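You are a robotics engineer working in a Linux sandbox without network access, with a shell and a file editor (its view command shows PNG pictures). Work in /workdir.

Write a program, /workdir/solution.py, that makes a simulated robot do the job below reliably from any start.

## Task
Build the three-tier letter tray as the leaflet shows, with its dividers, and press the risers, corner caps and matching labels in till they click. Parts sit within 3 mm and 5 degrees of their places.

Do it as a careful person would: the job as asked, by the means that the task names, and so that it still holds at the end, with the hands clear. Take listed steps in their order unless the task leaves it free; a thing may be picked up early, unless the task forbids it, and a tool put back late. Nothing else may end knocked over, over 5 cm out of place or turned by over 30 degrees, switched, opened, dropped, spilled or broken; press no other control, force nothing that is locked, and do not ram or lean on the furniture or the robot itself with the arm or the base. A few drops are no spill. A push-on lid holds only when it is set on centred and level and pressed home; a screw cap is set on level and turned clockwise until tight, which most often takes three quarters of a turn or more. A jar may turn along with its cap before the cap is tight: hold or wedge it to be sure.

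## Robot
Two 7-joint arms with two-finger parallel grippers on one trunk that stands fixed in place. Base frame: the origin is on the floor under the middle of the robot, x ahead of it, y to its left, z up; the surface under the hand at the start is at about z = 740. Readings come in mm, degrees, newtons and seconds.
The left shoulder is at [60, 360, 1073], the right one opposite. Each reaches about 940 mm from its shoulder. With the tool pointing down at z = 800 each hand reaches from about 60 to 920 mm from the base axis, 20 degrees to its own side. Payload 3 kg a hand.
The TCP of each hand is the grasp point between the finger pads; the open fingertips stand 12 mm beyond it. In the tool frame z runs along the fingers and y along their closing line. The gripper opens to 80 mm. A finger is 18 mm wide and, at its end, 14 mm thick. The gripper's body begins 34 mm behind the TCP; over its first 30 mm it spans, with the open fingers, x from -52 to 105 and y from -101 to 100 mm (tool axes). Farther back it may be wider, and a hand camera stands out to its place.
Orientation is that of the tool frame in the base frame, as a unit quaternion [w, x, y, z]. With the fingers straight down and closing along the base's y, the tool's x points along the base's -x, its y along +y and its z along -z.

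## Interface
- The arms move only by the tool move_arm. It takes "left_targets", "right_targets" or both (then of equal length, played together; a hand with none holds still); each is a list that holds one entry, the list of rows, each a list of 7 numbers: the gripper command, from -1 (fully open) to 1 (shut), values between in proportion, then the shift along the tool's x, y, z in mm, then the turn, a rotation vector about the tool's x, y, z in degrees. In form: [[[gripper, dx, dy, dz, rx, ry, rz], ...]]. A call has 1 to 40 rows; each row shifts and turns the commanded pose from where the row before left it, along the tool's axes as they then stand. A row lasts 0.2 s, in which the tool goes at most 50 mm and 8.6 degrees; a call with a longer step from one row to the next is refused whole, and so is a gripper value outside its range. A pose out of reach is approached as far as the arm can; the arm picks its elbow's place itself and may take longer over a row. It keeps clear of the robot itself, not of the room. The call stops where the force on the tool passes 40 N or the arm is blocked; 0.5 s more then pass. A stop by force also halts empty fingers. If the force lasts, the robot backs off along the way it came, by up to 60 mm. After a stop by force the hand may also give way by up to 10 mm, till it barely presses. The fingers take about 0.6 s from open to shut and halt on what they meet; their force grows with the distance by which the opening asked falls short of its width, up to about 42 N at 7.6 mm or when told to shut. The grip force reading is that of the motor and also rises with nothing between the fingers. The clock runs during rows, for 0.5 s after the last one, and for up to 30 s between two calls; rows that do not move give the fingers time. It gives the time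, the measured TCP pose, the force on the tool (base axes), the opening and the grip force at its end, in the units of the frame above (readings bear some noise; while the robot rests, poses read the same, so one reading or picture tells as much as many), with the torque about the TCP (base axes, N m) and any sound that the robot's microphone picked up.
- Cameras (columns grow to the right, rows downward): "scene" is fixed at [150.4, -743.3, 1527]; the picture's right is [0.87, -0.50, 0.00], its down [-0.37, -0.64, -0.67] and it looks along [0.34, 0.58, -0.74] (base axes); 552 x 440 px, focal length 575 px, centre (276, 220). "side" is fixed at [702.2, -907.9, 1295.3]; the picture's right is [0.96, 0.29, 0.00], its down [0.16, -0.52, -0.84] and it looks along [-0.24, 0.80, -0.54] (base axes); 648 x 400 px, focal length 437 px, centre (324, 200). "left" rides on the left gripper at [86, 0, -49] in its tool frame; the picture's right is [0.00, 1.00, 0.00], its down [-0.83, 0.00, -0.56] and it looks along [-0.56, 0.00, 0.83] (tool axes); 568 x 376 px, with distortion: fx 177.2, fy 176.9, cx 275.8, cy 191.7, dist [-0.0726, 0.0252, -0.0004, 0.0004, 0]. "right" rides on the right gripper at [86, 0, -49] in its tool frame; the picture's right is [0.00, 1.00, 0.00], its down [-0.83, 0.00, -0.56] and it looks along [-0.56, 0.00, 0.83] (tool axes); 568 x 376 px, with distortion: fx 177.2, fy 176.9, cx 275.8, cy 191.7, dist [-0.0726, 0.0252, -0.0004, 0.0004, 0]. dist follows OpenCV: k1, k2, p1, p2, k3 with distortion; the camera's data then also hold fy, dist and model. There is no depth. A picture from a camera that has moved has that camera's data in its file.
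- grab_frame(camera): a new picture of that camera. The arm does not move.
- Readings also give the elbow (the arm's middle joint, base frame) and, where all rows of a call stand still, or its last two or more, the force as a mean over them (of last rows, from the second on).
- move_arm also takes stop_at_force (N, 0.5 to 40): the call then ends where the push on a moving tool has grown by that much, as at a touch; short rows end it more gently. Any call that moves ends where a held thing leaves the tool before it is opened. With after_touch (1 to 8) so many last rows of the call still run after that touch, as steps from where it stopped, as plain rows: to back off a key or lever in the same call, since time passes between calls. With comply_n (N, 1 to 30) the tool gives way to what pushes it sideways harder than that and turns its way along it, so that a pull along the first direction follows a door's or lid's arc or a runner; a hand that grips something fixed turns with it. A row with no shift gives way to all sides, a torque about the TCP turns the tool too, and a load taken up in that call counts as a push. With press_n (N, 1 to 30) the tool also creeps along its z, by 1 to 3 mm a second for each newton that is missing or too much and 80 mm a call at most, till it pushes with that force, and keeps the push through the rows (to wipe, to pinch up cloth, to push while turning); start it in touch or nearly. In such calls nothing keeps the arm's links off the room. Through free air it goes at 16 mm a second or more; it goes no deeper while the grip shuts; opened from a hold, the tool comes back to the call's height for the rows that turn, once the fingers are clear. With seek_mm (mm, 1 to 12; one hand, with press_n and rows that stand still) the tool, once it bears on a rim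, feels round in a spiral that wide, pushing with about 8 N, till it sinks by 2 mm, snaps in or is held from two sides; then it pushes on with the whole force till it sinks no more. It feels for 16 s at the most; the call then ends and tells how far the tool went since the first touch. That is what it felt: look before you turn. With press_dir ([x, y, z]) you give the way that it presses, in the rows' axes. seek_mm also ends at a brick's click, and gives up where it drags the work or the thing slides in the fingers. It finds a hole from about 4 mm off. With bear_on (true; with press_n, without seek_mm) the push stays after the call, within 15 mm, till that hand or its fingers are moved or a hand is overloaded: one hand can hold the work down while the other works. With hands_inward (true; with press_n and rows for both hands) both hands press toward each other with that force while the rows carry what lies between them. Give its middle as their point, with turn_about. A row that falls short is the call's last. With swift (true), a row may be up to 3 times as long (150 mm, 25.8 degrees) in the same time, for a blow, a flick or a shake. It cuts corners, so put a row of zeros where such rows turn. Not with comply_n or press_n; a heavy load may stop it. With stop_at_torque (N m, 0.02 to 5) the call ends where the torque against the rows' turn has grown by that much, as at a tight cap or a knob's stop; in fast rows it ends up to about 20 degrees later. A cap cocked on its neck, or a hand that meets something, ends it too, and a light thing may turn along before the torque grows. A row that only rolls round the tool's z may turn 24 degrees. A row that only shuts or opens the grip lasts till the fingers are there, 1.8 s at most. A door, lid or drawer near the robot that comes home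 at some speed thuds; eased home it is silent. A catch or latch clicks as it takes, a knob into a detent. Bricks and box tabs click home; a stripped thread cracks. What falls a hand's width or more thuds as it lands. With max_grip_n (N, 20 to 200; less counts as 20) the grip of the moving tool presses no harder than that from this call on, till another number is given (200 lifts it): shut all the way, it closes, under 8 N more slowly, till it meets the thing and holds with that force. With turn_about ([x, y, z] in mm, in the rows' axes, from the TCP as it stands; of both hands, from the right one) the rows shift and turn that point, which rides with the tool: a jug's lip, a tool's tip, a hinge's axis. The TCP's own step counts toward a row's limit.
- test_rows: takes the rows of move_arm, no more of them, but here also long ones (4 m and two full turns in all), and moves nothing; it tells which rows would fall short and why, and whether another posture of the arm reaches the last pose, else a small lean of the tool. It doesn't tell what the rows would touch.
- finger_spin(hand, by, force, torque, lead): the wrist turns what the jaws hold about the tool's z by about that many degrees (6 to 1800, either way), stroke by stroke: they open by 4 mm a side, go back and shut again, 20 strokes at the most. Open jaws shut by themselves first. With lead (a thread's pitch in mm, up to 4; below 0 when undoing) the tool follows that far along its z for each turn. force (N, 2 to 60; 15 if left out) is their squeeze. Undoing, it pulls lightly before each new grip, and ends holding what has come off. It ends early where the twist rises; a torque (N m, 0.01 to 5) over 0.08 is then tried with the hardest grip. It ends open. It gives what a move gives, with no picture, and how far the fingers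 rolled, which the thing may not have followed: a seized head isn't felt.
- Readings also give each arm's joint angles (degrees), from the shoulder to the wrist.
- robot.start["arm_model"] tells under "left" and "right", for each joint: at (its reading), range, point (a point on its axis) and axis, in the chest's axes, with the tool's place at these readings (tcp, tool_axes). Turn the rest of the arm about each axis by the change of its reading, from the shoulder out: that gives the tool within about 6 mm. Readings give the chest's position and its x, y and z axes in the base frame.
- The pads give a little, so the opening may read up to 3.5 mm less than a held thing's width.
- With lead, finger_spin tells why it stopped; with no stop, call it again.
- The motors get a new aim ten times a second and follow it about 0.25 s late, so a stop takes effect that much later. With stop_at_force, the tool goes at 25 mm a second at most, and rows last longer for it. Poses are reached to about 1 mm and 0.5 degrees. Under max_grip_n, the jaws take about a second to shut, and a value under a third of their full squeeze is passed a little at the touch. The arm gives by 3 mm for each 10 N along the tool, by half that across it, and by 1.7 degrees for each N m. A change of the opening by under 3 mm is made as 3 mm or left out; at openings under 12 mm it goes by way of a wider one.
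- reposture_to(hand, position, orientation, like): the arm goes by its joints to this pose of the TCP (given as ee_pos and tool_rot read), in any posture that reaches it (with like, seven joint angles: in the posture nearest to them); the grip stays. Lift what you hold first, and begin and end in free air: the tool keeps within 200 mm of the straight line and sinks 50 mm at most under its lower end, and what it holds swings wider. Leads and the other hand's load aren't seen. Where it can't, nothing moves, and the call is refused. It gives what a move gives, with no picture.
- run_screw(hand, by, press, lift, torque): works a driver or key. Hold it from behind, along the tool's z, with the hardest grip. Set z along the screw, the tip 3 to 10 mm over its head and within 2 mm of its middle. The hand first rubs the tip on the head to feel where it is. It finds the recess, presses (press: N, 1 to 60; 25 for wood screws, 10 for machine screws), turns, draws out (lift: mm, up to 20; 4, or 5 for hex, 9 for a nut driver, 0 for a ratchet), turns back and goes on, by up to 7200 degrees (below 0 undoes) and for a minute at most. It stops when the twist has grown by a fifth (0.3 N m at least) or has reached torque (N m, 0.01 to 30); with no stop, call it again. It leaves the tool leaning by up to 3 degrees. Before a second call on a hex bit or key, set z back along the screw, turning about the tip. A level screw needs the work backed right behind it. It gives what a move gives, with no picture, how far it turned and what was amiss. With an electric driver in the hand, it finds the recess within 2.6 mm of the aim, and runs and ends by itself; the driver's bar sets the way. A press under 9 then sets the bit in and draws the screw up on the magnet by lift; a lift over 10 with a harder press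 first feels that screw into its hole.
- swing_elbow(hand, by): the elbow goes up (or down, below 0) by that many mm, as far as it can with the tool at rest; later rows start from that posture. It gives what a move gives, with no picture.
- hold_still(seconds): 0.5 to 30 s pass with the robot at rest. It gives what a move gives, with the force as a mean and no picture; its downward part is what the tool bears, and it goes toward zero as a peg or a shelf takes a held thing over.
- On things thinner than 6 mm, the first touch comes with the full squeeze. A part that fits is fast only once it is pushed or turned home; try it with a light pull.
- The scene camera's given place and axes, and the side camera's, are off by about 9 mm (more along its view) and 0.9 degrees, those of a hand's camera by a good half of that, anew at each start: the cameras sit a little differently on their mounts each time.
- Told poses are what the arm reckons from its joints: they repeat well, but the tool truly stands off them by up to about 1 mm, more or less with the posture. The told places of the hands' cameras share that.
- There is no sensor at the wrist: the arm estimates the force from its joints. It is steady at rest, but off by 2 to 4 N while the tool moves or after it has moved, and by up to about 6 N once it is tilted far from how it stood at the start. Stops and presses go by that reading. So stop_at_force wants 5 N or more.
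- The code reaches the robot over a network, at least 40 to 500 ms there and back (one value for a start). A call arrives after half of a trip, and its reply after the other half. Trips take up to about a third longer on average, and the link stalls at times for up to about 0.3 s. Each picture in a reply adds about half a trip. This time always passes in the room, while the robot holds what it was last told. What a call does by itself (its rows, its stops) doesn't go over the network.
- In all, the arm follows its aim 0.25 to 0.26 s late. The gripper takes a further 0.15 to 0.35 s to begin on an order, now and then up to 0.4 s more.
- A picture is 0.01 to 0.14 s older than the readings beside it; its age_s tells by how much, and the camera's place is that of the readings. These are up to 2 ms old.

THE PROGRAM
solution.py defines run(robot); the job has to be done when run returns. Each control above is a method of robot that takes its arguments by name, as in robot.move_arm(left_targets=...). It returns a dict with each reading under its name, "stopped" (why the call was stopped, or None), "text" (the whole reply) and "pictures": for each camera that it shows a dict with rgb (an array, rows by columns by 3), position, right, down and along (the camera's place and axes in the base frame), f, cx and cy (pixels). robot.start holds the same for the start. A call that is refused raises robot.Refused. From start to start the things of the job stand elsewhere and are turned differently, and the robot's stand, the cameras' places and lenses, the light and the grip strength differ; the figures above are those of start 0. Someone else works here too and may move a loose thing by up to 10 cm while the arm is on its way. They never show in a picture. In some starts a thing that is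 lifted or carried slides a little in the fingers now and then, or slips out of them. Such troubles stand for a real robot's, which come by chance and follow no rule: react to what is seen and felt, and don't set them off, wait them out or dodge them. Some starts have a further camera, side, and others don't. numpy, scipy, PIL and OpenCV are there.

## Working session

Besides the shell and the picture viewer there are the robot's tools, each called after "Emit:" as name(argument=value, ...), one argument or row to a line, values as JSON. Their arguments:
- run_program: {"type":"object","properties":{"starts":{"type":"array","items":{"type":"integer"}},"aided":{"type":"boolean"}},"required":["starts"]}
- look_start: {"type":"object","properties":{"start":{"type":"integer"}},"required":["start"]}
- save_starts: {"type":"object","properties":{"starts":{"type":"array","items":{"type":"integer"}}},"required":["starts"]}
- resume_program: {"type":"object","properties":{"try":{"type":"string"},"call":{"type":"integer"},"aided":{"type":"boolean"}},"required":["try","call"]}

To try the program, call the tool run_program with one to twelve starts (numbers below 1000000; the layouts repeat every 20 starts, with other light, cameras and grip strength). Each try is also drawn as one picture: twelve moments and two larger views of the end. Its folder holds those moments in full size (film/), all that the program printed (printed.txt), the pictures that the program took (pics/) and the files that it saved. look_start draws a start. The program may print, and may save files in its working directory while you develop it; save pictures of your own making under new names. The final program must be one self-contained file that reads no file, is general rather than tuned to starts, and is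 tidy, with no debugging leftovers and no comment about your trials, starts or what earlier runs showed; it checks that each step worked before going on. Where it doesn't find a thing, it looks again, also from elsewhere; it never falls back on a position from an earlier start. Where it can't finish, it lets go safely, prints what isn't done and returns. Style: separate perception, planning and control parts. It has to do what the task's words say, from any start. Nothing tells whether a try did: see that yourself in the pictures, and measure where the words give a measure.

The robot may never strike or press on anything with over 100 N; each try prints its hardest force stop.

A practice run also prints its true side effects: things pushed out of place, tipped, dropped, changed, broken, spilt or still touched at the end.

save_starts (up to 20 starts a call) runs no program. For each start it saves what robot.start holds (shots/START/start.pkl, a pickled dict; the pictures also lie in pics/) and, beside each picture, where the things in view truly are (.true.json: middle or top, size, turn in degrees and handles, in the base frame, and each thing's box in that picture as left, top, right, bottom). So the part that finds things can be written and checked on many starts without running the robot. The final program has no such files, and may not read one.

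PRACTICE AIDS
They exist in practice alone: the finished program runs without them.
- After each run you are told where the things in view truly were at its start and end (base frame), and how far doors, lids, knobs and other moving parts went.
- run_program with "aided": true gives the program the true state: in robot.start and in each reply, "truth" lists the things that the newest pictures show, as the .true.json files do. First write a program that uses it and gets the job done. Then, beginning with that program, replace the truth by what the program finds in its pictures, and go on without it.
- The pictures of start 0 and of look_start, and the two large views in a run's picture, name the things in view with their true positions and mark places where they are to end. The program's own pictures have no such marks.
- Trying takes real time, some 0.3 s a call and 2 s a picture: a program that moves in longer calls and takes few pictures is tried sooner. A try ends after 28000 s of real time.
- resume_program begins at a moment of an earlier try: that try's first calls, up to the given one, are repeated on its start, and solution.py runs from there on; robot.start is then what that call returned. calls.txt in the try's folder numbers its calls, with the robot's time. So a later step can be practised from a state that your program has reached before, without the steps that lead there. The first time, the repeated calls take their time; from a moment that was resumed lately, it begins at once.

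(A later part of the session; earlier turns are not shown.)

```bash
cd /workdir && cat src/50_control.py src/55_lookout.py
```

```text
# ========================================================================= control

GIVE = 0.3                  # mm that the arm gives for each newton


class Arm:
    """One arm with its gripper and camera. Every move is reckoned from where the tool was last measured."""

    def __init__(self, body, side, start):
        self.body, self.side = body, side
        self.read(start)
        self.asked_opening = self.opening
        self.mount = NOMINAL_MOUNT
        self.camera_offset = start["pictures"][side]["position"] - (self.tool @ NOMINAL_MOUNT)[:3, 3]
        self.hold = None
        self.level = None           # how the tool is turned when what it holds would rest on a table
        self.clicked = False

    @property
    def pose(self):
        """What the hand holds has the arm for its parent."""
        return self.tool

    def read(self, reply):
        w, x, y, z = reply[self.side + "_tool_rot"]
        self.tool = pose(reply[self.side + "_ee_pos"])
        self.tool[:3, :3] = Rotation.from_quat([x, y, z, w]).as_matrix()
        self.force = np.array(reply[self.side + "_force"])
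        self.opening = reply[self.side + "_opening"]

    def _rows(self, poses):
        command = float(np.clip(1 - self.asked_opening / 40, -1, 1))
        return [[command, *map(float, untwist(inv(a) @ b))] for a, b in zip([self.tool] + poses, poses)]

    def _play(self, poses, **options):
        """Send the poses as rows; give whether a force cut them short."""
        rows = self._rows(poses)
        for first in range(0, len(rows), 40):
            reply = self.body.call("move_arm", **{self.side + "_targets": [rows[first:first + 40]]}, **options)
            self.clicked |= any(sound in (reply.get("heard") or "") for sound in ("snap", "click"))
            if "left the tool" in (reply["stopped"] or ""):
                raise Trouble("the part slipped out of the fingers")
            if "out of reach" in reply["text"]:
                raise OutOfReach(f"the {self.side} arm fell short")
            if reply["stopped"]:
                return True
        return False

    def can_follow(self, stops):
        rows = self._rows(between(self.side, [self.tool, *stops], 200.0, 40.0))
        return "fall short" not in self.body.call("test_rows", **{self.side + "_targets": [rows[:40]]})["text"]

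    def move(self, *stops, step=45.0, **options):
        """Go through free air."""
        poses = between(self.side, [self.tool, *stops], step)
        if self._play(poses + poses[-1:], **options):
            self.body.bumps += not options
            raise Trouble(f"the {self.side} hand met something")

    def reposture(self, goal, like):
        x, y, z, w = Rotation.from_matrix(goal[:3, :3]).as_quat()
        self.body.call("reposture_to", hand=self.side, position=goal[:3, 3].tolist(), orientation=[w, x, y, z], like=like)

    def settle_at(self, goal, tolerance):
        """Come down to a pose in small steps, each of which makes up for what the last one fell short."""
        self.move(raised(goal, 4), step=5.0, stop_at_force=10)
        for height in (2.5, 1.5, 0.7, 0, 0.7, 0, 0.7, 0):
            self.move(raised(goal, height))
            if height < 1 and norm(difference(goal, self.tool)[:2]) < tolerance:
                break

    def touch(self, depth):
        """Creep down by at most depth; give whether something stopped the tool."""
        return self._play(between(self.side, [self.tool, raised(self.tool, -depth)], 1.0), stop_at_force=5.0)

    def press(self, force):
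        """Push straight down and ease off again."""
        self._play([self.tool] * 10, press_n=force, press_dir=(-self.tool[2, :3]).tolist())
        self.ease_off()

    def ease_off(self, more=0.0):
        self._play([raised(self.tool, 0.9 * GIVE * max(self.force[2], 0) + more)] * 2)

    def grip(self, opening):
        self.asked_opening = opening
        self._play([self.tool])

    def look(self):
        picture = self.body.call("grab_frame", camera=self.side)["pictures"][self.side]
        return View(picture, self.opening, self.mount, self.camera_offset)


class Body:
    """Both arms, moved so that they keep clear of the scene and of each other."""

    def __init__(self, robot, scene):
        self.robot, self.scene = robot, scene
        self.arms = {side: Arm(self, side, robot.start) for side in SIDES}
        self.bumps = 0              # how often a hand has met something where there should have been free air

    def call(self, control, **arguments):
        try:
            reply = getattr(self.robot, control)(**arguments)
        except self.robot.Refused as refusal:
            raise Trouble(f"{control} was refused: {refusal}") from refusal
        for arm in self.arms.values():
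            if arm.side + "_ee_pos" in reply:
                arm.read(reply)
        return reply

    def load(self, arm):
        return next((thing for thing in self.scene.things if thing.parent is arm), None)

    def check_loads(self):
        """Note it if a hand has lost what it held."""
        for arm in self.arms.values():
            part = self.load(arm)
            if part and arm.opening < 0.4 * min(arm.hold.width, 7):
                part.attach(None)
                part.pose = levelled(part.pose, TABLE_Z)
                part.sure = False

    def obstacles(self, arm):
        return Obstacles([(thing.shape, thing.pose) for thing in self.scene.things if thing.root.parent is not arm])

    def travel(self, arm, goal):
        load = self.load(arm)
        arm.move(*self.obstacles(arm).route(arm.side, arm.tool, goal, max(arm.opening, arm.asked_opening),
                                            load and (load.shape, load.local)))

    def stand_aside(self, arm):
        """Leave the middle of the table. An empty hand goes back to its easiest posture; a load stays over the table."""
        side = SIDES[arm.side]
        if self.load(arm):
            self.travel(arm, shifted(arm.tool, (450, 400 * side, 1000) - arm.tool[:3, 3]))
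            return
        rest = tool_pose((390, 610 * side, 1050), 35 * side)
        if norm(difference(rest, arm.tool)) > 10:
            clear = backed_off(arm.tool, 120 * (norm(lean(arm.tool)) > 30))
            with contextlib.suppress(OutOfReach):
                arm.move(clear, at_height(clear, max(1000, clear[2, 3])), rest)
            arm.reposture(rest, [-35, -20, 0, 143, 0, 57, 0])

    def free(self, side):
        """Get the other arm out of the way of this one."""
        self.stand_aside(self.arms[OPPOSITE[side]])
        return self.arms[side]

    def can_do(self, part, plan):
        """Whether the arms, standing aside, can follow a plan."""
        def over(tool):
            return at_height(tool, max(tool[2, 3] + 60, 950))

        arm, grasp, goal = self.arms[plan.side], part.pose @ plan.hold.tool, plan.goal @ plan.hold.tool
        if not arm.can_follow([at_height(grasp, arm.tool[2, 3]), grasp, over(grasp), over(goal), goal]):
            return False
        if plan.second is None:
            return True
        taking = plan.goal @ plan.second.tool
        return self.arms[OPPOSITE[plan.side]].can_follow([backed_off(taking, 150), taking])


# ====================================================================== looking about

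# Where a camera looks from: x, y (to the arm's own side), z, the tool's yaw (likewise) and the opening.
TOUR = [(470, 450, 1060, 0, 80), (430, 230, 1060, 0, 30), (490, 90, 1050, -90, 80),
        (540, 190, 990, 0, 50), (350, 190, 990, 0, 80)]
SECOND_TOUR = [(380, 400, 1000, -30, 80), (560, 370, 1000, 20, 50), (450, 290, 970, -90, 80),
               (560, 60, 1010, -20, 80), (370, 30, 1010, -40, 30)]

FAINT = 0.75                # a part that shows this clearly will do if no better one is found


class Lookout:
    """Takes the hands' cameras where they are needed and keeps the scene up to date."""

    def __init__(self, body):
        self.body, self.scene = body, body.scene

    def view_from(self, arm, tool):
        self.body.travel(arm, self.body.obstacles(arm).clear_height(arm.side, tool, 80))
        arm.move(arm.tool)
        return arm.look()

    def free_arms(self):
        return [arm for arm in self.body.arms.values() if not self.body.load(arm)]

    def tour(self, stops):
        """Views of the whole table, by side."""
        views = {}
        for arm in self.free_arms():
            self.body.free(arm.side)
            side, views[arm.side] = SIDES[arm.side], []
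            for x, y, z, yaw, arm.asked_opening in stops:
                views[arm.side].append(self.view_from(arm, viewpoint((x, y * side, z), yaw * side)))
        return views

    def overlook(self, point):
        """Three views of the table round a point."""
        arm = self.body.free(min(self.free_arms(), key=lambda a: norm(shoulder(a.side) - point)).side)
        arm.asked_opening, side = 80, SIDES[arm.side]
        return [self.view_from(arm, viewpoint((np.clip(point[0] + dx, 350, 560),
                                               side * np.clip(side * point[1] + dy, -150, 480), z), yaw * side))
                for dx, dy, z, yaw in ((-50, -40, 1060, 0), (20, 60, 1040, -80), (50, -20, 1020, -20))]

    def survey(self):
        """Calibrate the cameras and find everything."""
        for arm in self.body.arms.values():
            self.body.stand_aside(arm)
        views = {side: [] for side in SIDES}
        for stops in (TOUR, SECOND_TOUR):
            for side, new in self.tour(stops).items():
                if not views[side]:
                    self.body.arms[side].mount, _ = find_mount(new)
                views[side] += new
            self.take_stock(views)
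            if not self.scene.missing():
                break
        for name in self.scene.missing():
            if INVENTORY[name][0] not in SMALL:
                raise Lost(f"the {name} is not to be found")
        self.scene.bare = bare_spots(self.scene, views["left"] + views["right"])

    def take_stock(self, views):
        scene, everywhere = self.scene, views["left"] + views["right"]
        for _ in range(2):
            if len(scene.all("tray") + scene.all("rack")) < 5:
                find_trays(scene, everywhere)
                find_racks(scene, everywhere)
                for side, arm in self.body.arms.items():
                    arm.mount, _ = calibrate_on(scene, views[side])
        if not scene.all("table edge"):
            find_table_edge(scene, everywhere)
        for rack in scene.all("rack"):
            find_rack_contents(scene, rack, everywhere)
        if scene.all("rack") and not scene.all("leaflet"):
            find_leaflet(scene, everywhere)
        find_caps(scene, everywhere)
        for cap in scene.strays():
            if not cap.sure and self.inspect(cap) < 1:
                scene.things.remove(cap)

    def widening_views(self, point):
        """Views of the place round a point, then of the whole table, then of the whole table from elsewhere."""
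        yield self.overlook(point)
        for stops in (TOUR, SECOND_TOUR):
            yield sum(self.tour(stops).values(), [])

    def relocate(self, thing):
        """Find a tray or a rack again that is no longer where it was."""
        find = find_loose_tray if thing.shape in TRAYS and thing not in self.scene.stack() else find_moved
        thing.sure = any(find(self.scene, thing, views) for views in self.widening_views(thing.middle))
        if not thing.sure:
            raise Lost(f"the {thing.name} is not to be found")

    def inspect(self, part):
        """Look at a small part from close by and note how it rests. Give how clearly it shows: from 1 on it is sure."""
        def reachable(side, tool):
            return self.body.arms[side].can_follow([at_height(tool, max(tool[2, 3], 980)), tool])

        views, clearness, part.sure = [], 0, False
        for side, tool in close_viewpoints(self.scene, part, reachable):
            arm = self.body.free(side)
            arm.asked_opening = 80
            views.append(self.view_from(arm, tool))
        if views and part.parent is not None:
            refit(self.scene, part.parent, views)
            clearness = all(stands_at(self.scene, part.shape, part.pose, [view]) for view in views)
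        elif views:
            merit, where = (fit_cap if part.shape is CAP else fit_fallen)(self.scene, part, views)
            clearness = merit / (0.6 if part.shape is CAP else 0.45)
            if clearness > FAINT:
                part.pose = where
        part.sure = clearness >= 1
        return clearness

    def look_for(self, name, last, steps):
        """Find a small part, last seen near a point, and add it to the scene. It may also have dropped into a seat."""
        scene, shape, tried = self.scene, INVENTORY[name][0], []
        for width, views in enumerate(self.widening_views(last)):
            self.check_stands(views)
            seats = [(rack, seat) for rack in scene.all("rack") for kind, seat in empty_seats(scene, rack) if kind is shape]
            seats += [(scene[s.tray], raised(s.seat, 1)) for s in steps if (s.name, s.tray) == (name, steps[0].tray)]
            seats = [(stand, seat) for stand, seat in seats
                     if (width == 2 or norm((stand.pose @ seat)[:2, 3] - last[:2]) < 30)
                     and stands_at(scene, shape, stand.pose @ seat, views, 0.3)]
            places = likely_places(scene, Thing(name, shape, pose(last)), views)[:4]
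            for stand, where in seats + [(None, where) for where in places]:
                part = Thing(name, shape, where, stand)
                if all(norm(part.middle - other.middle) > 20 for _, other in tried if other.parent is stand):
                    with contextlib.suppress(OutOfReach):
                        tried.append((self.inspect(part), part))
                    if part.sure:
                        return scene.things.append(part)
        clearness, part = best_of(tried + [(0, None)])
        if clearness > FAINT:
            part.sure = True
            scene.things.append(part)

    def check_stands(self, views):
        """Bring the poses of the trays and racks that these views show up to date."""
        for thing in self.scene.all("tray") + self.scene.all("rack"):
            if not any(t.parent is thing for t in self.scene.all("tray")):
                near = best_views(views, thing.shape, thing.pose, 2)
                if near and near[0].sees(apply(thing.pose, thing.shape.wires[::9])).mean() > 0.7:
                    if not refit(self.scene, thing, near):
                        find_moved(self.scene, thing, near)

    def catch_up(self, steps):
        """Look again for whatever is not sure to be where it was, large things first, and for what the next step lacks."""
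        for thing in sorted(self.scene.things, key=lambda thing: thing.shape in SMALL):
            if not thing.sure and thing.shape in SMALL:
                self.scene.things.remove(thing)
                self.look_for(thing.name, thing.middle, steps)
            elif not thing.sure:
                self.relocate(thing)
        if not self.scene.spare(steps[0].name):
            self.look_for(steps[0].name, np.array([*TABLE_MIDDLE, TABLE_Z]), steps)
        if not self.scene.spare(steps[0].name):
            raise Lost(f"the {steps[0].name} is not to be found")

    def confirm(self, arm, part):
        """Look at a part from just over its hold; give whether it is there, and bring its pose up to date."""
        view = arm.look()
        if part.shape is CAP and part.parent is None:
            merit, where = fit_cap(self.scene, part, [view])
            part.sure = merit > 0.7
            if part.sure:
                part.pose = where
        elif part.parent is None or part.shape in TRAYS:
            part.sure = refit(self.scene, part, [view])
        elif refit(self.scene, part.parent, [view]):
            part.sure = stands_at(self.scene, part.shape, part.pose, [view], 0.3)
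        else:
            part.parent.sure = False
            return False
        return part.sure
```

```bash
cd /workdir && cat src/60_job.py; cat t52.py; cat dev/hook.py dev/drops.py
```

```text
# ============================================================================= job

ATTEMPTS, MOST_BUMPS = 12, 4
# How far each part goes down from first touching its seat, and how hard it is pressed till it clicks.
SINKS = {RISER: RISER_PIN, CAP: CAP_PIN, LABEL: POCKET_TOP - POCKET_FLOOR, DIVIDER: TRAY_HEIGHT - TRAY_FLOOR,
         TRAY: RISER_TOP - RISER_BODY, RIBBED_TRAY: RISER_TOP - RISER_BODY}
PRESSES = {RISER: (21, 25, 29), CAP: (12, 18, 24), LABEL: (18, 23, 28)}
# Where to try next, along the tool's x and y, when a part lands beside its hole.
PECKS = [(0, 0), (0, 0), (0.7, 0), (-0.7, 0), (0, 0.6), (0, -0.6), (1.4, 0), (-1.4, 0),
         (0.7, 0.8), (-0.7, -0.8), (0.7, -0.8), (-0.7, 0.8), (2.3, 0), (-2.3, 0)]


class Job:
    def __init__(self, robot):
        self.scene = Scene()
        self.body = Body(robot, self.scene)
        self.lookout = Lookout(self.body)
        self.steps = list(STEPS)

    # ------------------------------------------------------------ taking and letting go

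    def choose(self, part, plans):
        """The first of the plans that the arms can follow."""
        for arm in self.body.arms.values():
            self.body.stand_aside(arm)
        return next((plan for plan in itertools.islice(plans, 15) if self.body.can_do(part, plan)), None)

    def close_on(self, arm, part, hold):
        """Shut the jaws on a part, which they centre and square between them."""
        arm.grip(0)
        if abs(arm.opening - hold.width) > hold.slack:
            arm.grip(hold.opening)
            part.sure = False
            raise Trouble(f"the fingers missed the {part.name}")
        off = untwist(inv(arm.tool) @ part.pose @ hold.tool)
        part.attach(arm, twist(off * (1, 0, 1, 0, 1, 0)) @ inv(hold.tool))
        arm.hold, arm.level = hold, hold.tool if hold.from_top else arm.tool

    def steady(self, arm, cap):
        """Stop a cap that spins on the spot by pinching it for a moment."""
        head = apply(cap.pose, (0, 0, 5))
        pinch = tool_pose((*head[:2], self.scene.floor_under(head) + 3 + FINGER_TIP), heading(arm.tool))
        if np.isfinite(Obstacles(self.scene.apart_from(cap)).cost(arm.side, pinch, 34)):
            arm.asked_opening, cap.sure = 34, False
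            arm.move(raised(pinch, 25))
            arm.settle_at(pinch, 1.0)
            for opening in (0, 22, 34):
                arm.grip(opening)
            arm.move(raised(pinch, 25), step=8.0)

    def reach_for(self, part, plan):
        """Bring the open fingers round a part as planned; give that arm."""
        arm, planned = self.body.arms[plan.side], part.pose @ plan.hold.tool
        arm.asked_opening = plan.hold.opening
        self.body.travel(arm, raised(planned, 60 if part.shape in TRAYS else 25))
        if not self.lookout.confirm(arm, part):
            raise Trouble(f"the {part.name} is not where it was")
        moved = difference(part.pose @ plan.hold.tool, planned)
        if part.shape is CAP and norm(moved[3:]) > 15:
            self.steady(arm, part)
        if norm(moved[:3]) > 10 or norm(moved[3:]) > 15:
            raise Trouble(f"the {part.name} has moved")
        arm.settle_at(part.pose @ plan.hold.tool, 0.5)
        return arm

    def pick(self, part, plan):
        arm = self.reach_for(part, plan)
        if part.shape in (LABEL, DIVIDER) and not plan.hold.from_top and arm.touch(4):
            arm.ease_off(0.2)
        self.close_on(arm, part, plan.hold)
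        arm.move(raised(arm.tool, 12), step=4.0)
        return arm

    def hand_over(self, giver, part, plan):
        """Turn a part up and pass it to the other hand; give that arm."""
        taker = self.body.arms[OPPOSITE[giver.side]]
        self.body.travel(giver, plan.goal @ inv(part.local))
        if not refit_held(self.scene, part, giver.look()):
            raise Trouble(f"the {part.name} is awry in the fingers")
        taker.asked_opening = plan.second.opening
        grasp = part.pose @ plan.second.tool
        self.body.travel(taker, backed_off(grasp, 150))
        taker.move(backed_off(grasp, 20), step=20.0)
        view = taker.look()
        fit, where = fit_in_hand(part, part.pose, view, [(fingers(round(giver.opening)), giver.tool)], (1, 1, 1, 1, 1, 1))
        if fit.score > 0.5:
            part.pose = at_likely_distance(part, where, view)
        grasp = part.pose @ plan.second.tool
        taker.move(backed_off(grasp, 2), step=4.0, stop_at_force=10)
        for distance in (1, 0):
            taker.move(backed_off(grasp, distance))
        self.close_on(taker, part, plan.second)
        giver.grip(plan.hold.opening)
        giver.move(backed_off(giver.tool, 30), step=5.0)
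        self.body.stand_aside(giver)
        return taker

    def let_go(self, arm):
        arm.grip(arm.hold.opening)
        arm.move(raised(arm.tool, 30), step=8.0)

    def set_down(self, arm, part, goal):
        self.body.travel(arm, raised(goal @ inv(part.local), 15))
        if arm.touch(25):
            arm.ease_off()
        part.attach(None)
        part.sure = False
        self.let_go(arm)
        if part.shape in SMALL:
            self.lookout.inspect(part)

    # ------------------------------------------------------------ seating

    def look_at_seat(self, arm, part, tray, seat, height):
        """Hold a part over its seat and see where both are."""
        for _ in range(3):
            tool = raised(tray.pose @ seat, height) @ inv(part.local)
            if part.shape in TRAYS:                 # aside, or it would hide the risers
                tool = tool @ pose((0, 55 * np.sign(part.local[1, 3]), 0))
            elif part.shape is DIVIDER:             # aside, or its end would merge with the wall
                tool = shifted(tool, 16 * pose(yaw=heading(tool))[:3, 0])
            self.body.travel(arm, tool)
            view = arm.look()
            if not refit_held(self.scene, part, view):
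                raise Trouble(f"the {part.name} is awry in the fingers")
            if refit(self.scene, tray, [view], reach=5):
                return
            self.lookout.relocate(tray)
            self.body.free(arm.side)
        raise Trouble(f"the {tray.name} does not show under the {part.name}")

    def insert(self, arm, part, tray, seat):
        """Bring the held part into a seat of a tray and press it home."""
        held = arm.hold._replace(tool=inv(part.local))
        _, where = best_seating(self.body.obstacles(arm), arm.side, part.shape, held, tray.pose @ seat)
        if where is None:
            raise Trouble(f"there is no way to seat the {part.name}")
        seat, sink = inv(tray.pose) @ where, SINKS[part.shape]

        def tool_at(height):
            return raised(tray.pose @ seat, height) @ inv(part.local)

        for count, peck in enumerate(PECKS):
            self.look_at_seat(arm, part, tray, seat, sink + (15 if count else 32))
            arm.move(tool_at(sink + 14))
            aside = pose(yaw=heading(arm.tool))[:3, :2] @ peck * (3 if part.shape in TRAYS else 1)
            arm.settle_at(shifted(tool_at(sink + 1), aside), 0.25)
            if self.push_home(arm, part, (tray.pose @ seat)[2, 3], 12 if count < 6 else 17):
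                break
            arm.move(raised(arm.tool, (tool_at(sink + 12) - arm.tool)[2, 3]), step=5.0)
        else:
            raise Trouble(f"the {part.name} does not find its seat")
        part.attach(tray, seat)
        part.fitted = True
        self.let_go(arm)
        view = arm.look()
        refit(self.scene, tray, [view])
        if part.shape in TRAYS and not sits_level(self.scene, part, view):
            part.attach(None)
            part.fitted = part.sure = False
            raise Trouble(f"the {part.name} does not sit on all its risers")

    def push_home(self, arm, part, seat_z, force):
        """Lower a part that is just over its seat; give whether it went home. Only a part that has sunk is pressed hard."""
        def height():
            return part.pose[2, 3] - seat_z

        arm.clicked, sink = False, SINKS[part.shape]
        if not arm.touch(sink + 7):
            raise Trouble(f"the {part.name} met nothing where its seat should be")
        if part.shape not in PRESSES:
            arm.press(8)
            return height() < (6 if part.shape in TRAYS else 3)
        if height() > 3 and not arm.clicked:
            arm.press(force)
        for force in PRESSES[part.shape]:
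            if height() < 3.5 and not arm.clicked:
                arm.press(force)
        if height() < 2 and not arm.clicked:
            # A part that is right down is not pulled out again, which would lift its tray.
            return refit_held(self.scene, part, arm.look()) and height() < 2
        error = height() - (sink - 1.0)
        if height() > 3.5 and abs(error) > 0.7 and not arm.clicked:
            # It rests on the rim, which tells how far from the camera it really is.
            sight = part.pose[:3, 3] - (arm.tool @ arm.mount)[:3, 3]
            part.pose = shifted(part.pose, -np.clip(error, -4, 4) * sight / min(sight[2], -50))
        return arm.clicked

    # ------------------------------------------------------------ the steps

    def shift(self, part):
        """Move a part to where there is more room; give whether it could be taken at all."""
        plan = self.choose(part, shifting_plans(self.scene, part, self.steps))
        if plan:
            self.set_down(self.pick(part, plan), part, plan.goal)
            self.lookout.catch_up(self.steps)
        return plan is not None

    def slide_stack(self, part):
        """Slide the stack off a part that it hems in."""
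        base, top = self.scene.stack()[0], self.scene.stack()[-1]
        plan = self.choose(top, sliding_plans(self.scene, part))
        if plan:
            way = (plan.goal - top.pose)[:3, 3]
            arm = self.reach_for(top, plan)
            arm.hold, start, top.sure, part.sure = plan.hold, arm.tool, False, False
            arm.grip(0)
            try:
                arm.move(shifted(arm.tool, way), step=4.0, stop_at_force=15)
            finally:
                base.pose = shifted(base.pose, (arm.tool - start)[:3, 3] * (1, 1, 0))
                self.let_go(arm)

    def make_room(self):
        """Move the parts that cannot be taken to their seats from where they are, now or when the stack has grown."""
        for part in list(self.scene.things):
            wanted = not part.fitted and any(step.name == part.name for step in self.steps)
            if wanted and part.shape in SMALL and (part.shape is not RISER or part.parent is None):
                if not any(seating_plans(*foreseen(self.scene, part, self.steps))):
                    self.shift(part)

    def fetch(self, seat):
        """Take up a part for the next step; give the arm that holds it ready, and the part."""
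        parts = taking_order(self.scene, self.steps)
        for part in parts:
            plan = self.choose(part, seating_plans(self.scene, part, seat))
            if plan:
                arm = self.pick(part, plan)
                return (self.hand_over(arm, part, plan) if plan.second else arm), part
        if not self.shift(parts[0]):
            self.slide_stack(parts[0])
        raise Trouble(f"no {parts[0].name} could be taken from where it was")

    def clear_hands(self):
        """Bring both hands out of the way, and set down what they still hold."""
        self.body.check_loads()
        for arm in self.lookout.free_arms():
            self.body.stand_aside(arm)
        for arm in self.body.arms.values():
            part = self.body.load(arm)
            if part:
                turned, hold = arm.level @ part.local, arm.hold._replace(tool=inv(part.local))
                _, goal = best_setting_down(self.body.obstacles(arm), arm.side, hold,
                                            itertools.islice(resting_places(self.scene, part, turned), 80))
                if goal is None:
                    self.body.stand_aside(arm)
                    goal = resting(part.shape, part.pose, part.middle[:2], self.scene.floor_under(part.middle))
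                self.set_down(arm, part, goal)
                self.body.stand_aside(arm)

    def do(self, step):
        tray = self.scene[step.tray]
        for _ in range(ATTEMPTS):
            try:
                self.clear_hands()
                self.lookout.catch_up(self.steps)
                self.make_room()
                arm, part = self.fetch(tray.pose @ step.seat)
                return self.insert(arm, part, tray, step.seat)
            except Trouble as trouble:
                print(f"{step.name}: {trouble}")
                if self.body.bumps > MOST_BUMPS:
                    break
        raise Lost(f"the {step.name} could not be fitted")

    def build(self):
        self.lookout.survey()
        while self.steps:
            self.do(self.steps[0])
            self.steps.pop(0)


def run(robot):
    job = Job(robot)
    try:
        job.build()
    except (Trouble, Lost) as trouble:
        print(f"Not finished, because {trouble}. Left to fit:", ", ".join(step.name for step in job.steps))
    for _ in range(2):
        with contextlib.suppress(Trouble, Lost):
            job.clear_hands()
from dbg import *
import glob,time,re
# states of run 023 in which no plan was found for a stray
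for d in sorted(glob.glob('runs/023_*')):
    seen=set()
    for m in re.finditer(r'\[(\d+)\] TROUBLE no (.*?) could be taken',open(d+'/log.txt').read()):
        f=d+f'/state{int(m[1]):04d}.pkl'
        if not glob.glob(f): continue
        sc,steps=state_scene(f)
        P=[p for p in sc.strays() if p.name==m[2] and p.sure and steps[0].name==p.name]
        if not P or tuple(P[0].middle.round(-1)) in seen: continue
        p=P[0]; seen.add(tuple(p.middle.round(-1))); t=time.time()
        a=next(iter(shifting_plans(sc,p,steps)),None); t1=time.time()-t
        b=None if a else next(iter(sliding_plans(sc,p)),None)
        print(d[14:],m[1],p.name,p.middle.round(),'tiers',len(sc.stack()),'shift',a and (round(a.cost,1),round(norm(lean(p.pose@a.hold.tool)))),'slide',b and ((b.goal-sc.stack()[-1].pose)[:2,3].round(),b.side,round(b.cost,1)),round(t1),round(time.time()-t))


import pickle, time, sys, traceback, os
np.set_printoptions(precision=2, suppress=True, linewidth=200)
JOB, CALLS, CUR = [], [0], {}
def dump_scene(scene):
    return [(t.name, t.pose, scene.things.index(t.parent) if t.parent in scene.things else None, t.row) for t in scene.things]
def say(*a): print(f'[{CALLS[0]}]', *a, file=open('log.txt', 'a'))
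def wrap_(owner, name):
    def deco(new):
        old = owner[name] if isinstance(owner, dict) else getattr(owner, name)
        f = lambda *a, **k: new(old, *a, **k)
        if isinstance(owner, dict): owner[name] = f
        else: setattr(owner, name, f)
    return deco
G = globals()
@wrap_(Body, 'call')
def _(old, self, n, **k):
    CALLS[0] += 1; rep = old(self, n, **k)
    if 'left_ft_torque' in rep: CUR['rep'] = rep
    if 'truth' in rep: CUR['truth'] = rep['truth']
    if n == 'grab_frame':
        arm = self.arms[k['camera']]
        by = [f.name for f in traceback.extract_stack() if f.name not in ('<lambda>', '_')][-6:]
        pickle.dump(dict(pic=rep['pictures'][arm.side], open=arm.opening, mount=arm.mount, offset=arm.camera_offset, side=arm.side, call=CALLS[0], scene=dump_scene(self.scene), truth=rep.get('truth'), by=by), open(f'v{CALLS[0]:04d}.pkl', 'wb'))
    elif n == 'test_rows':
        if 'short' in rep['text']: say('  test', rep['text'][:200])
    else:
        print(CALLS[0], n, *[np.round(np.r_[rep[h + '_ee_pos'], rep[h + '_joint angles']]).astype(int).tolist() for h in SIDES if h + '_ee_pos' in rep], file=open('joints.txt', 'a'))
        extra = [l for l in rep['text'].split('\n') if l and not l.startswith(('stops so', 'left_', 'right_', 'time_s', 'chest', 'left joints', 'right joints', 'truth'))]
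        if extra and not (k.get('stop_at_force') == 5.0 and len(extra) == 1 and 'stopped' in extra[0]): say('  #', str(extra)[:260])
    return rep
@wrap_(Job, '__init__')
def _(old, self, robot): JOB[:] = [self]; old(self, robot)
@wrap_(Trouble, '__init__')
def _(old, self, *a): say('TROUBLE', *a); old(self, *a)
@wrap_(Lost, '__init__')
def _(old, self, *a): say('TROUBLE LOST', *a); old(self, *a)
@wrap_(G, 'locate')
def _(old, *a, **k): CUR['fit'] = old(*a, **k); return CUR['fit']
@wrap_(G, 'refit')
def _(old, scene, thing, *a, **k):
    p = thing.pose; r = old(scene, thing, *a, **k); f = CUR['fit']; say('  refit', thing.name, difference(thing.pose, p), f'{f.score:.2f} {f.support:.0f}'); return r
@wrap_(G, 'fit_in_hand')
def _(old, part, *a): r = old(part, *a); CUR.setdefault('hand', []).append(r[0]); say('  inhand', part.name, difference(r[1], part.pose), f'{r[0].score:.2f} {r[0].support:.0f}') if len(a[2]) == 1 else 0; return r
@wrap_(G, 'refit_held')
def _(old, scene, part, view):
    CUR['hand'] = []; p = part.local; r = old(scene, part, view); f = CUR['hand'][0]; say('  held', part.name, difference(part.local, p), f'{f.score:.2f} {f.support:.0f} {max(f.score for f in CUR["hand"]):.2f}', r); return r
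@wrap_(G, 'fit_cap')
def _(old, *a): r = old(*a); say('  cap', round(r[0], 2), r[1][:3, 3], 'tilt', round(tilt_of(r[1])), 'yaw', round(yaw_of(r[1] @ pitched(-tilt_of(r[1]))))); return r
@wrap_(G, 'fit_fallen')
def _(old, scene, part, *a): r = old(scene, part, *a); say('  fallen', part.name, round(r[0], 2), apply(r[1], part.shape.middle), 'z', r[1][:3, 2], 'x', r[1][:3, 0]); return r
@wrap_(G, 'likely_places')
def _(old, scene, part, *a): r = old(scene, part, *a); say('  likely', [apply(w, part.shape.middle).round().tolist() for w in r[:4]]); return r
@wrap_(Job, 'pick')
def _(old, self, part, plan):
    p, g = part.pose, part.pose @ plan.hold.tool
    say('PICK', part.name, p[:3, 3].round(), plan.side, 'hd', round(heading(g)), 'lean', round(norm(lean(g))), 'w', plan.hold.width, 'cost', round(plan.cost, 1), 'HANDOVER' * bool(plan.second), 'cpu', round(time.process_time()))
    return old(self, part, plan)
@wrap_(Job, 'close_on')
def _(old, self, arm, part, hold):
    e = untwist(inv(part.pose @ hold.tool) @ arm.tool)[:3]
    CUR['e'] = e; return old(self, arm, part, hold)
@wrap_(Arm, 'grip')
def _(old, self, w): old(self, w); say('  closed', self.opening, CUR.get('e')) if w == 0 else 0
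@wrap_(Job, 'set_down')
def _(old, self, arm, part, goal): say('SETDOWN', part.name, goal[:3, 3].round()); return old(self, arm, part, goal)
@wrap_(Job, 'insert')
def _(old, self, arm, part, tray, seat):
    CUR.update(part=part, tray=tray, seat=seat)
    try: r = old(self, arm, part, tray, seat); say('DONE', part.name); return r
    finally: CUR.pop('part')
def yawoff(arm): return round((difference(CUR['part'].pose, CUR['tray'].pose @ CUR['seat'])[5] + 90) % 180 - 90, 2) if 'part' in CUR else 0
def off(arm):
    return pose(yaw=heading(arm.tool))[:3, :3].T @ (CUR['part'].pose[:3, 3] - (CUR['tray'].pose @ CUR['seat'])[:3, 3]) if 'part' in CUR else arm.tool[:3, 3]
@wrap_(Arm, 'touch')
def _(old, self, *a): b = off(self); q = CUR['rep'][self.side + '_ft_torque']; y = yawoff(self); r = old(self, *a); say('  touch', b, '->', off(self), 'lean', round(norm(lean(self.tool))), r, 'yaw', y, yawoff(self), 'T', (np.array(CUR['rep'][self.side + '_ft_torque']) - q) @ self.tool[:3, :3]); return r
@wrap_(Arm, 'press')
def _(old, self, *a): old(self, *a); say('  press', a, self.clicked, off(self))
def save_state(job):
    T = job.scene.things
    st = dict(things=[(t.name, t.local, T.index(t.parent) if t.parent in T else None, t.row, t.fitted, t.sure) for t in T], bare=job.scene.bare, steps=len(job.steps),
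              arms={s: (a.mount, a.camera_offset, a.asked_opening) for s, a in job.body.arms.items()}, call=CALLS[0])
    pickle.dump(st, open(f'state{CALLS[0]:04d}.pkl', 'wb'))
def load_scene(scene, st):
    for n, local, par, row, fitted, sure in st['things']:
        t = scene.add(n, local); t.row, t.fitted, t.sure = row, fitted, sure
    for t, e in zip(scene.things, st['things']): t.parent = None if e[2] is None else scene.things[e[2]]
    scene.bare = st['bare']; return scene
def load_state(job, st):
    load_scene(job.scene, st); job.steps = STEPS[len(STEPS) - st['steps']:]
    for s, a in job.body.arms.items(): a.mount, a.camera_offset, a.asked_opening = st['arms'][s]
    CALLS[0] = st['call']
@wrap_(Lookout, 'catch_up')
def _(old, self, step): save_state(JOB[0]); return old(self, step)
@wrap_(G, 'sits_level')
def _(old, scene, tray, view):
    fit = Fit([(tray.shape, SELF)], tray.pose, [view], (2, 2, 4, 3, 3, 1), COARSE, scene.apart_from(tray)); c = [(*k, 30) for k in CORNERS]
    say('  level', (apply(fit.pose, c) - apply(tray.pose, c))[:, 2], round(fit.score, 2)); return old(scene, tray, view)
@wrap_(G, 'find_loose_tray')
def _(old, scene, tray, views): r = old(scene, tray, views); say('  loose', tray.name, r, tray.middle, 'tilt', round(tilt_of(tray.pose)), 'yaw', round(yaw_of(tray.pose))); return r
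@wrap_(Job, 'slide_stack')
def _(old, self, part): p = self.scene['teal tray'].middle; old(self, part); say('TROUBLE SLID', (self.scene['teal tray'].middle - p).round()[:2])

def print(*a, file=None, _p=print): _p(*a, file=file) if file or str(a[0]).startswith('Not fin') else None

# dev only: let go of parts on purpose during a carry, to practise recovery
DROP = dict(riser=0.2, label=0.4, cap=0.3, divider=0.4, tray=0.0)
@wrap_(Job, '__init__')
def _(old, self, robot):
    old(self, robot); CUR['rng'] = np.random.default_rng(int(abs(robot.start['pictures']['left']['rgb'].astype(int).sum())) + globals().get('SALT', 0)); CUR['dropped'] = set()
@wrap_(Job, 'pick')
def _(old, self, part, plan):
    CUR['drop'] = len(self.steps) not in CUR['dropped'] and CUR['rng'].random() < DROP[part.name.split()[-1]]
    CUR['dropped'].add(len(self.steps)); return old(self, part, plan)
@wrap_(Body, 'travel')
def _(old, self, arm, goal):
    load = self.load(arm)
    if not (load and CUR.get('drop')): return old(self, arm, goal)
    CUR['drop'] = False
    poses = between(arm.side, [arm.tool, *self.obstacles(arm).route(arm.side, arm.tool, goal, arm.opening, (load.shape, load.local))], 45.0)
    k = int(CUR['rng'].integers(1, len(poses))); poses = (poses + poses[-1:] * 3)[:k + 2]
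    rows = arm._rows(poses)
    for r in rows[k - 1:]: r[0] = 1 - (arm.hold.width + 14) / 40
    for first in range(0, len(rows), 40): self.call('move_arm', **{arm.side + '_targets': [rows[first:first + 40]]})
    say('TROUBLE DROP', load.name, poses[k][:3, 3].round())
    arm.move(raised(arm.tool, 30)); arm.grip(0); raise Trouble('let go on purpose')
@wrap_(Job, 'do')
def _(old, self, step):
    try: old(self, step)
    except Lost:
        if 'tray' in step.name: raise
        say('TROUBLE SKIP', step.name)
        for p in [p for p in self.scene.strays() if p.name == step.name][:1]: self.scene.things.remove(p)
```

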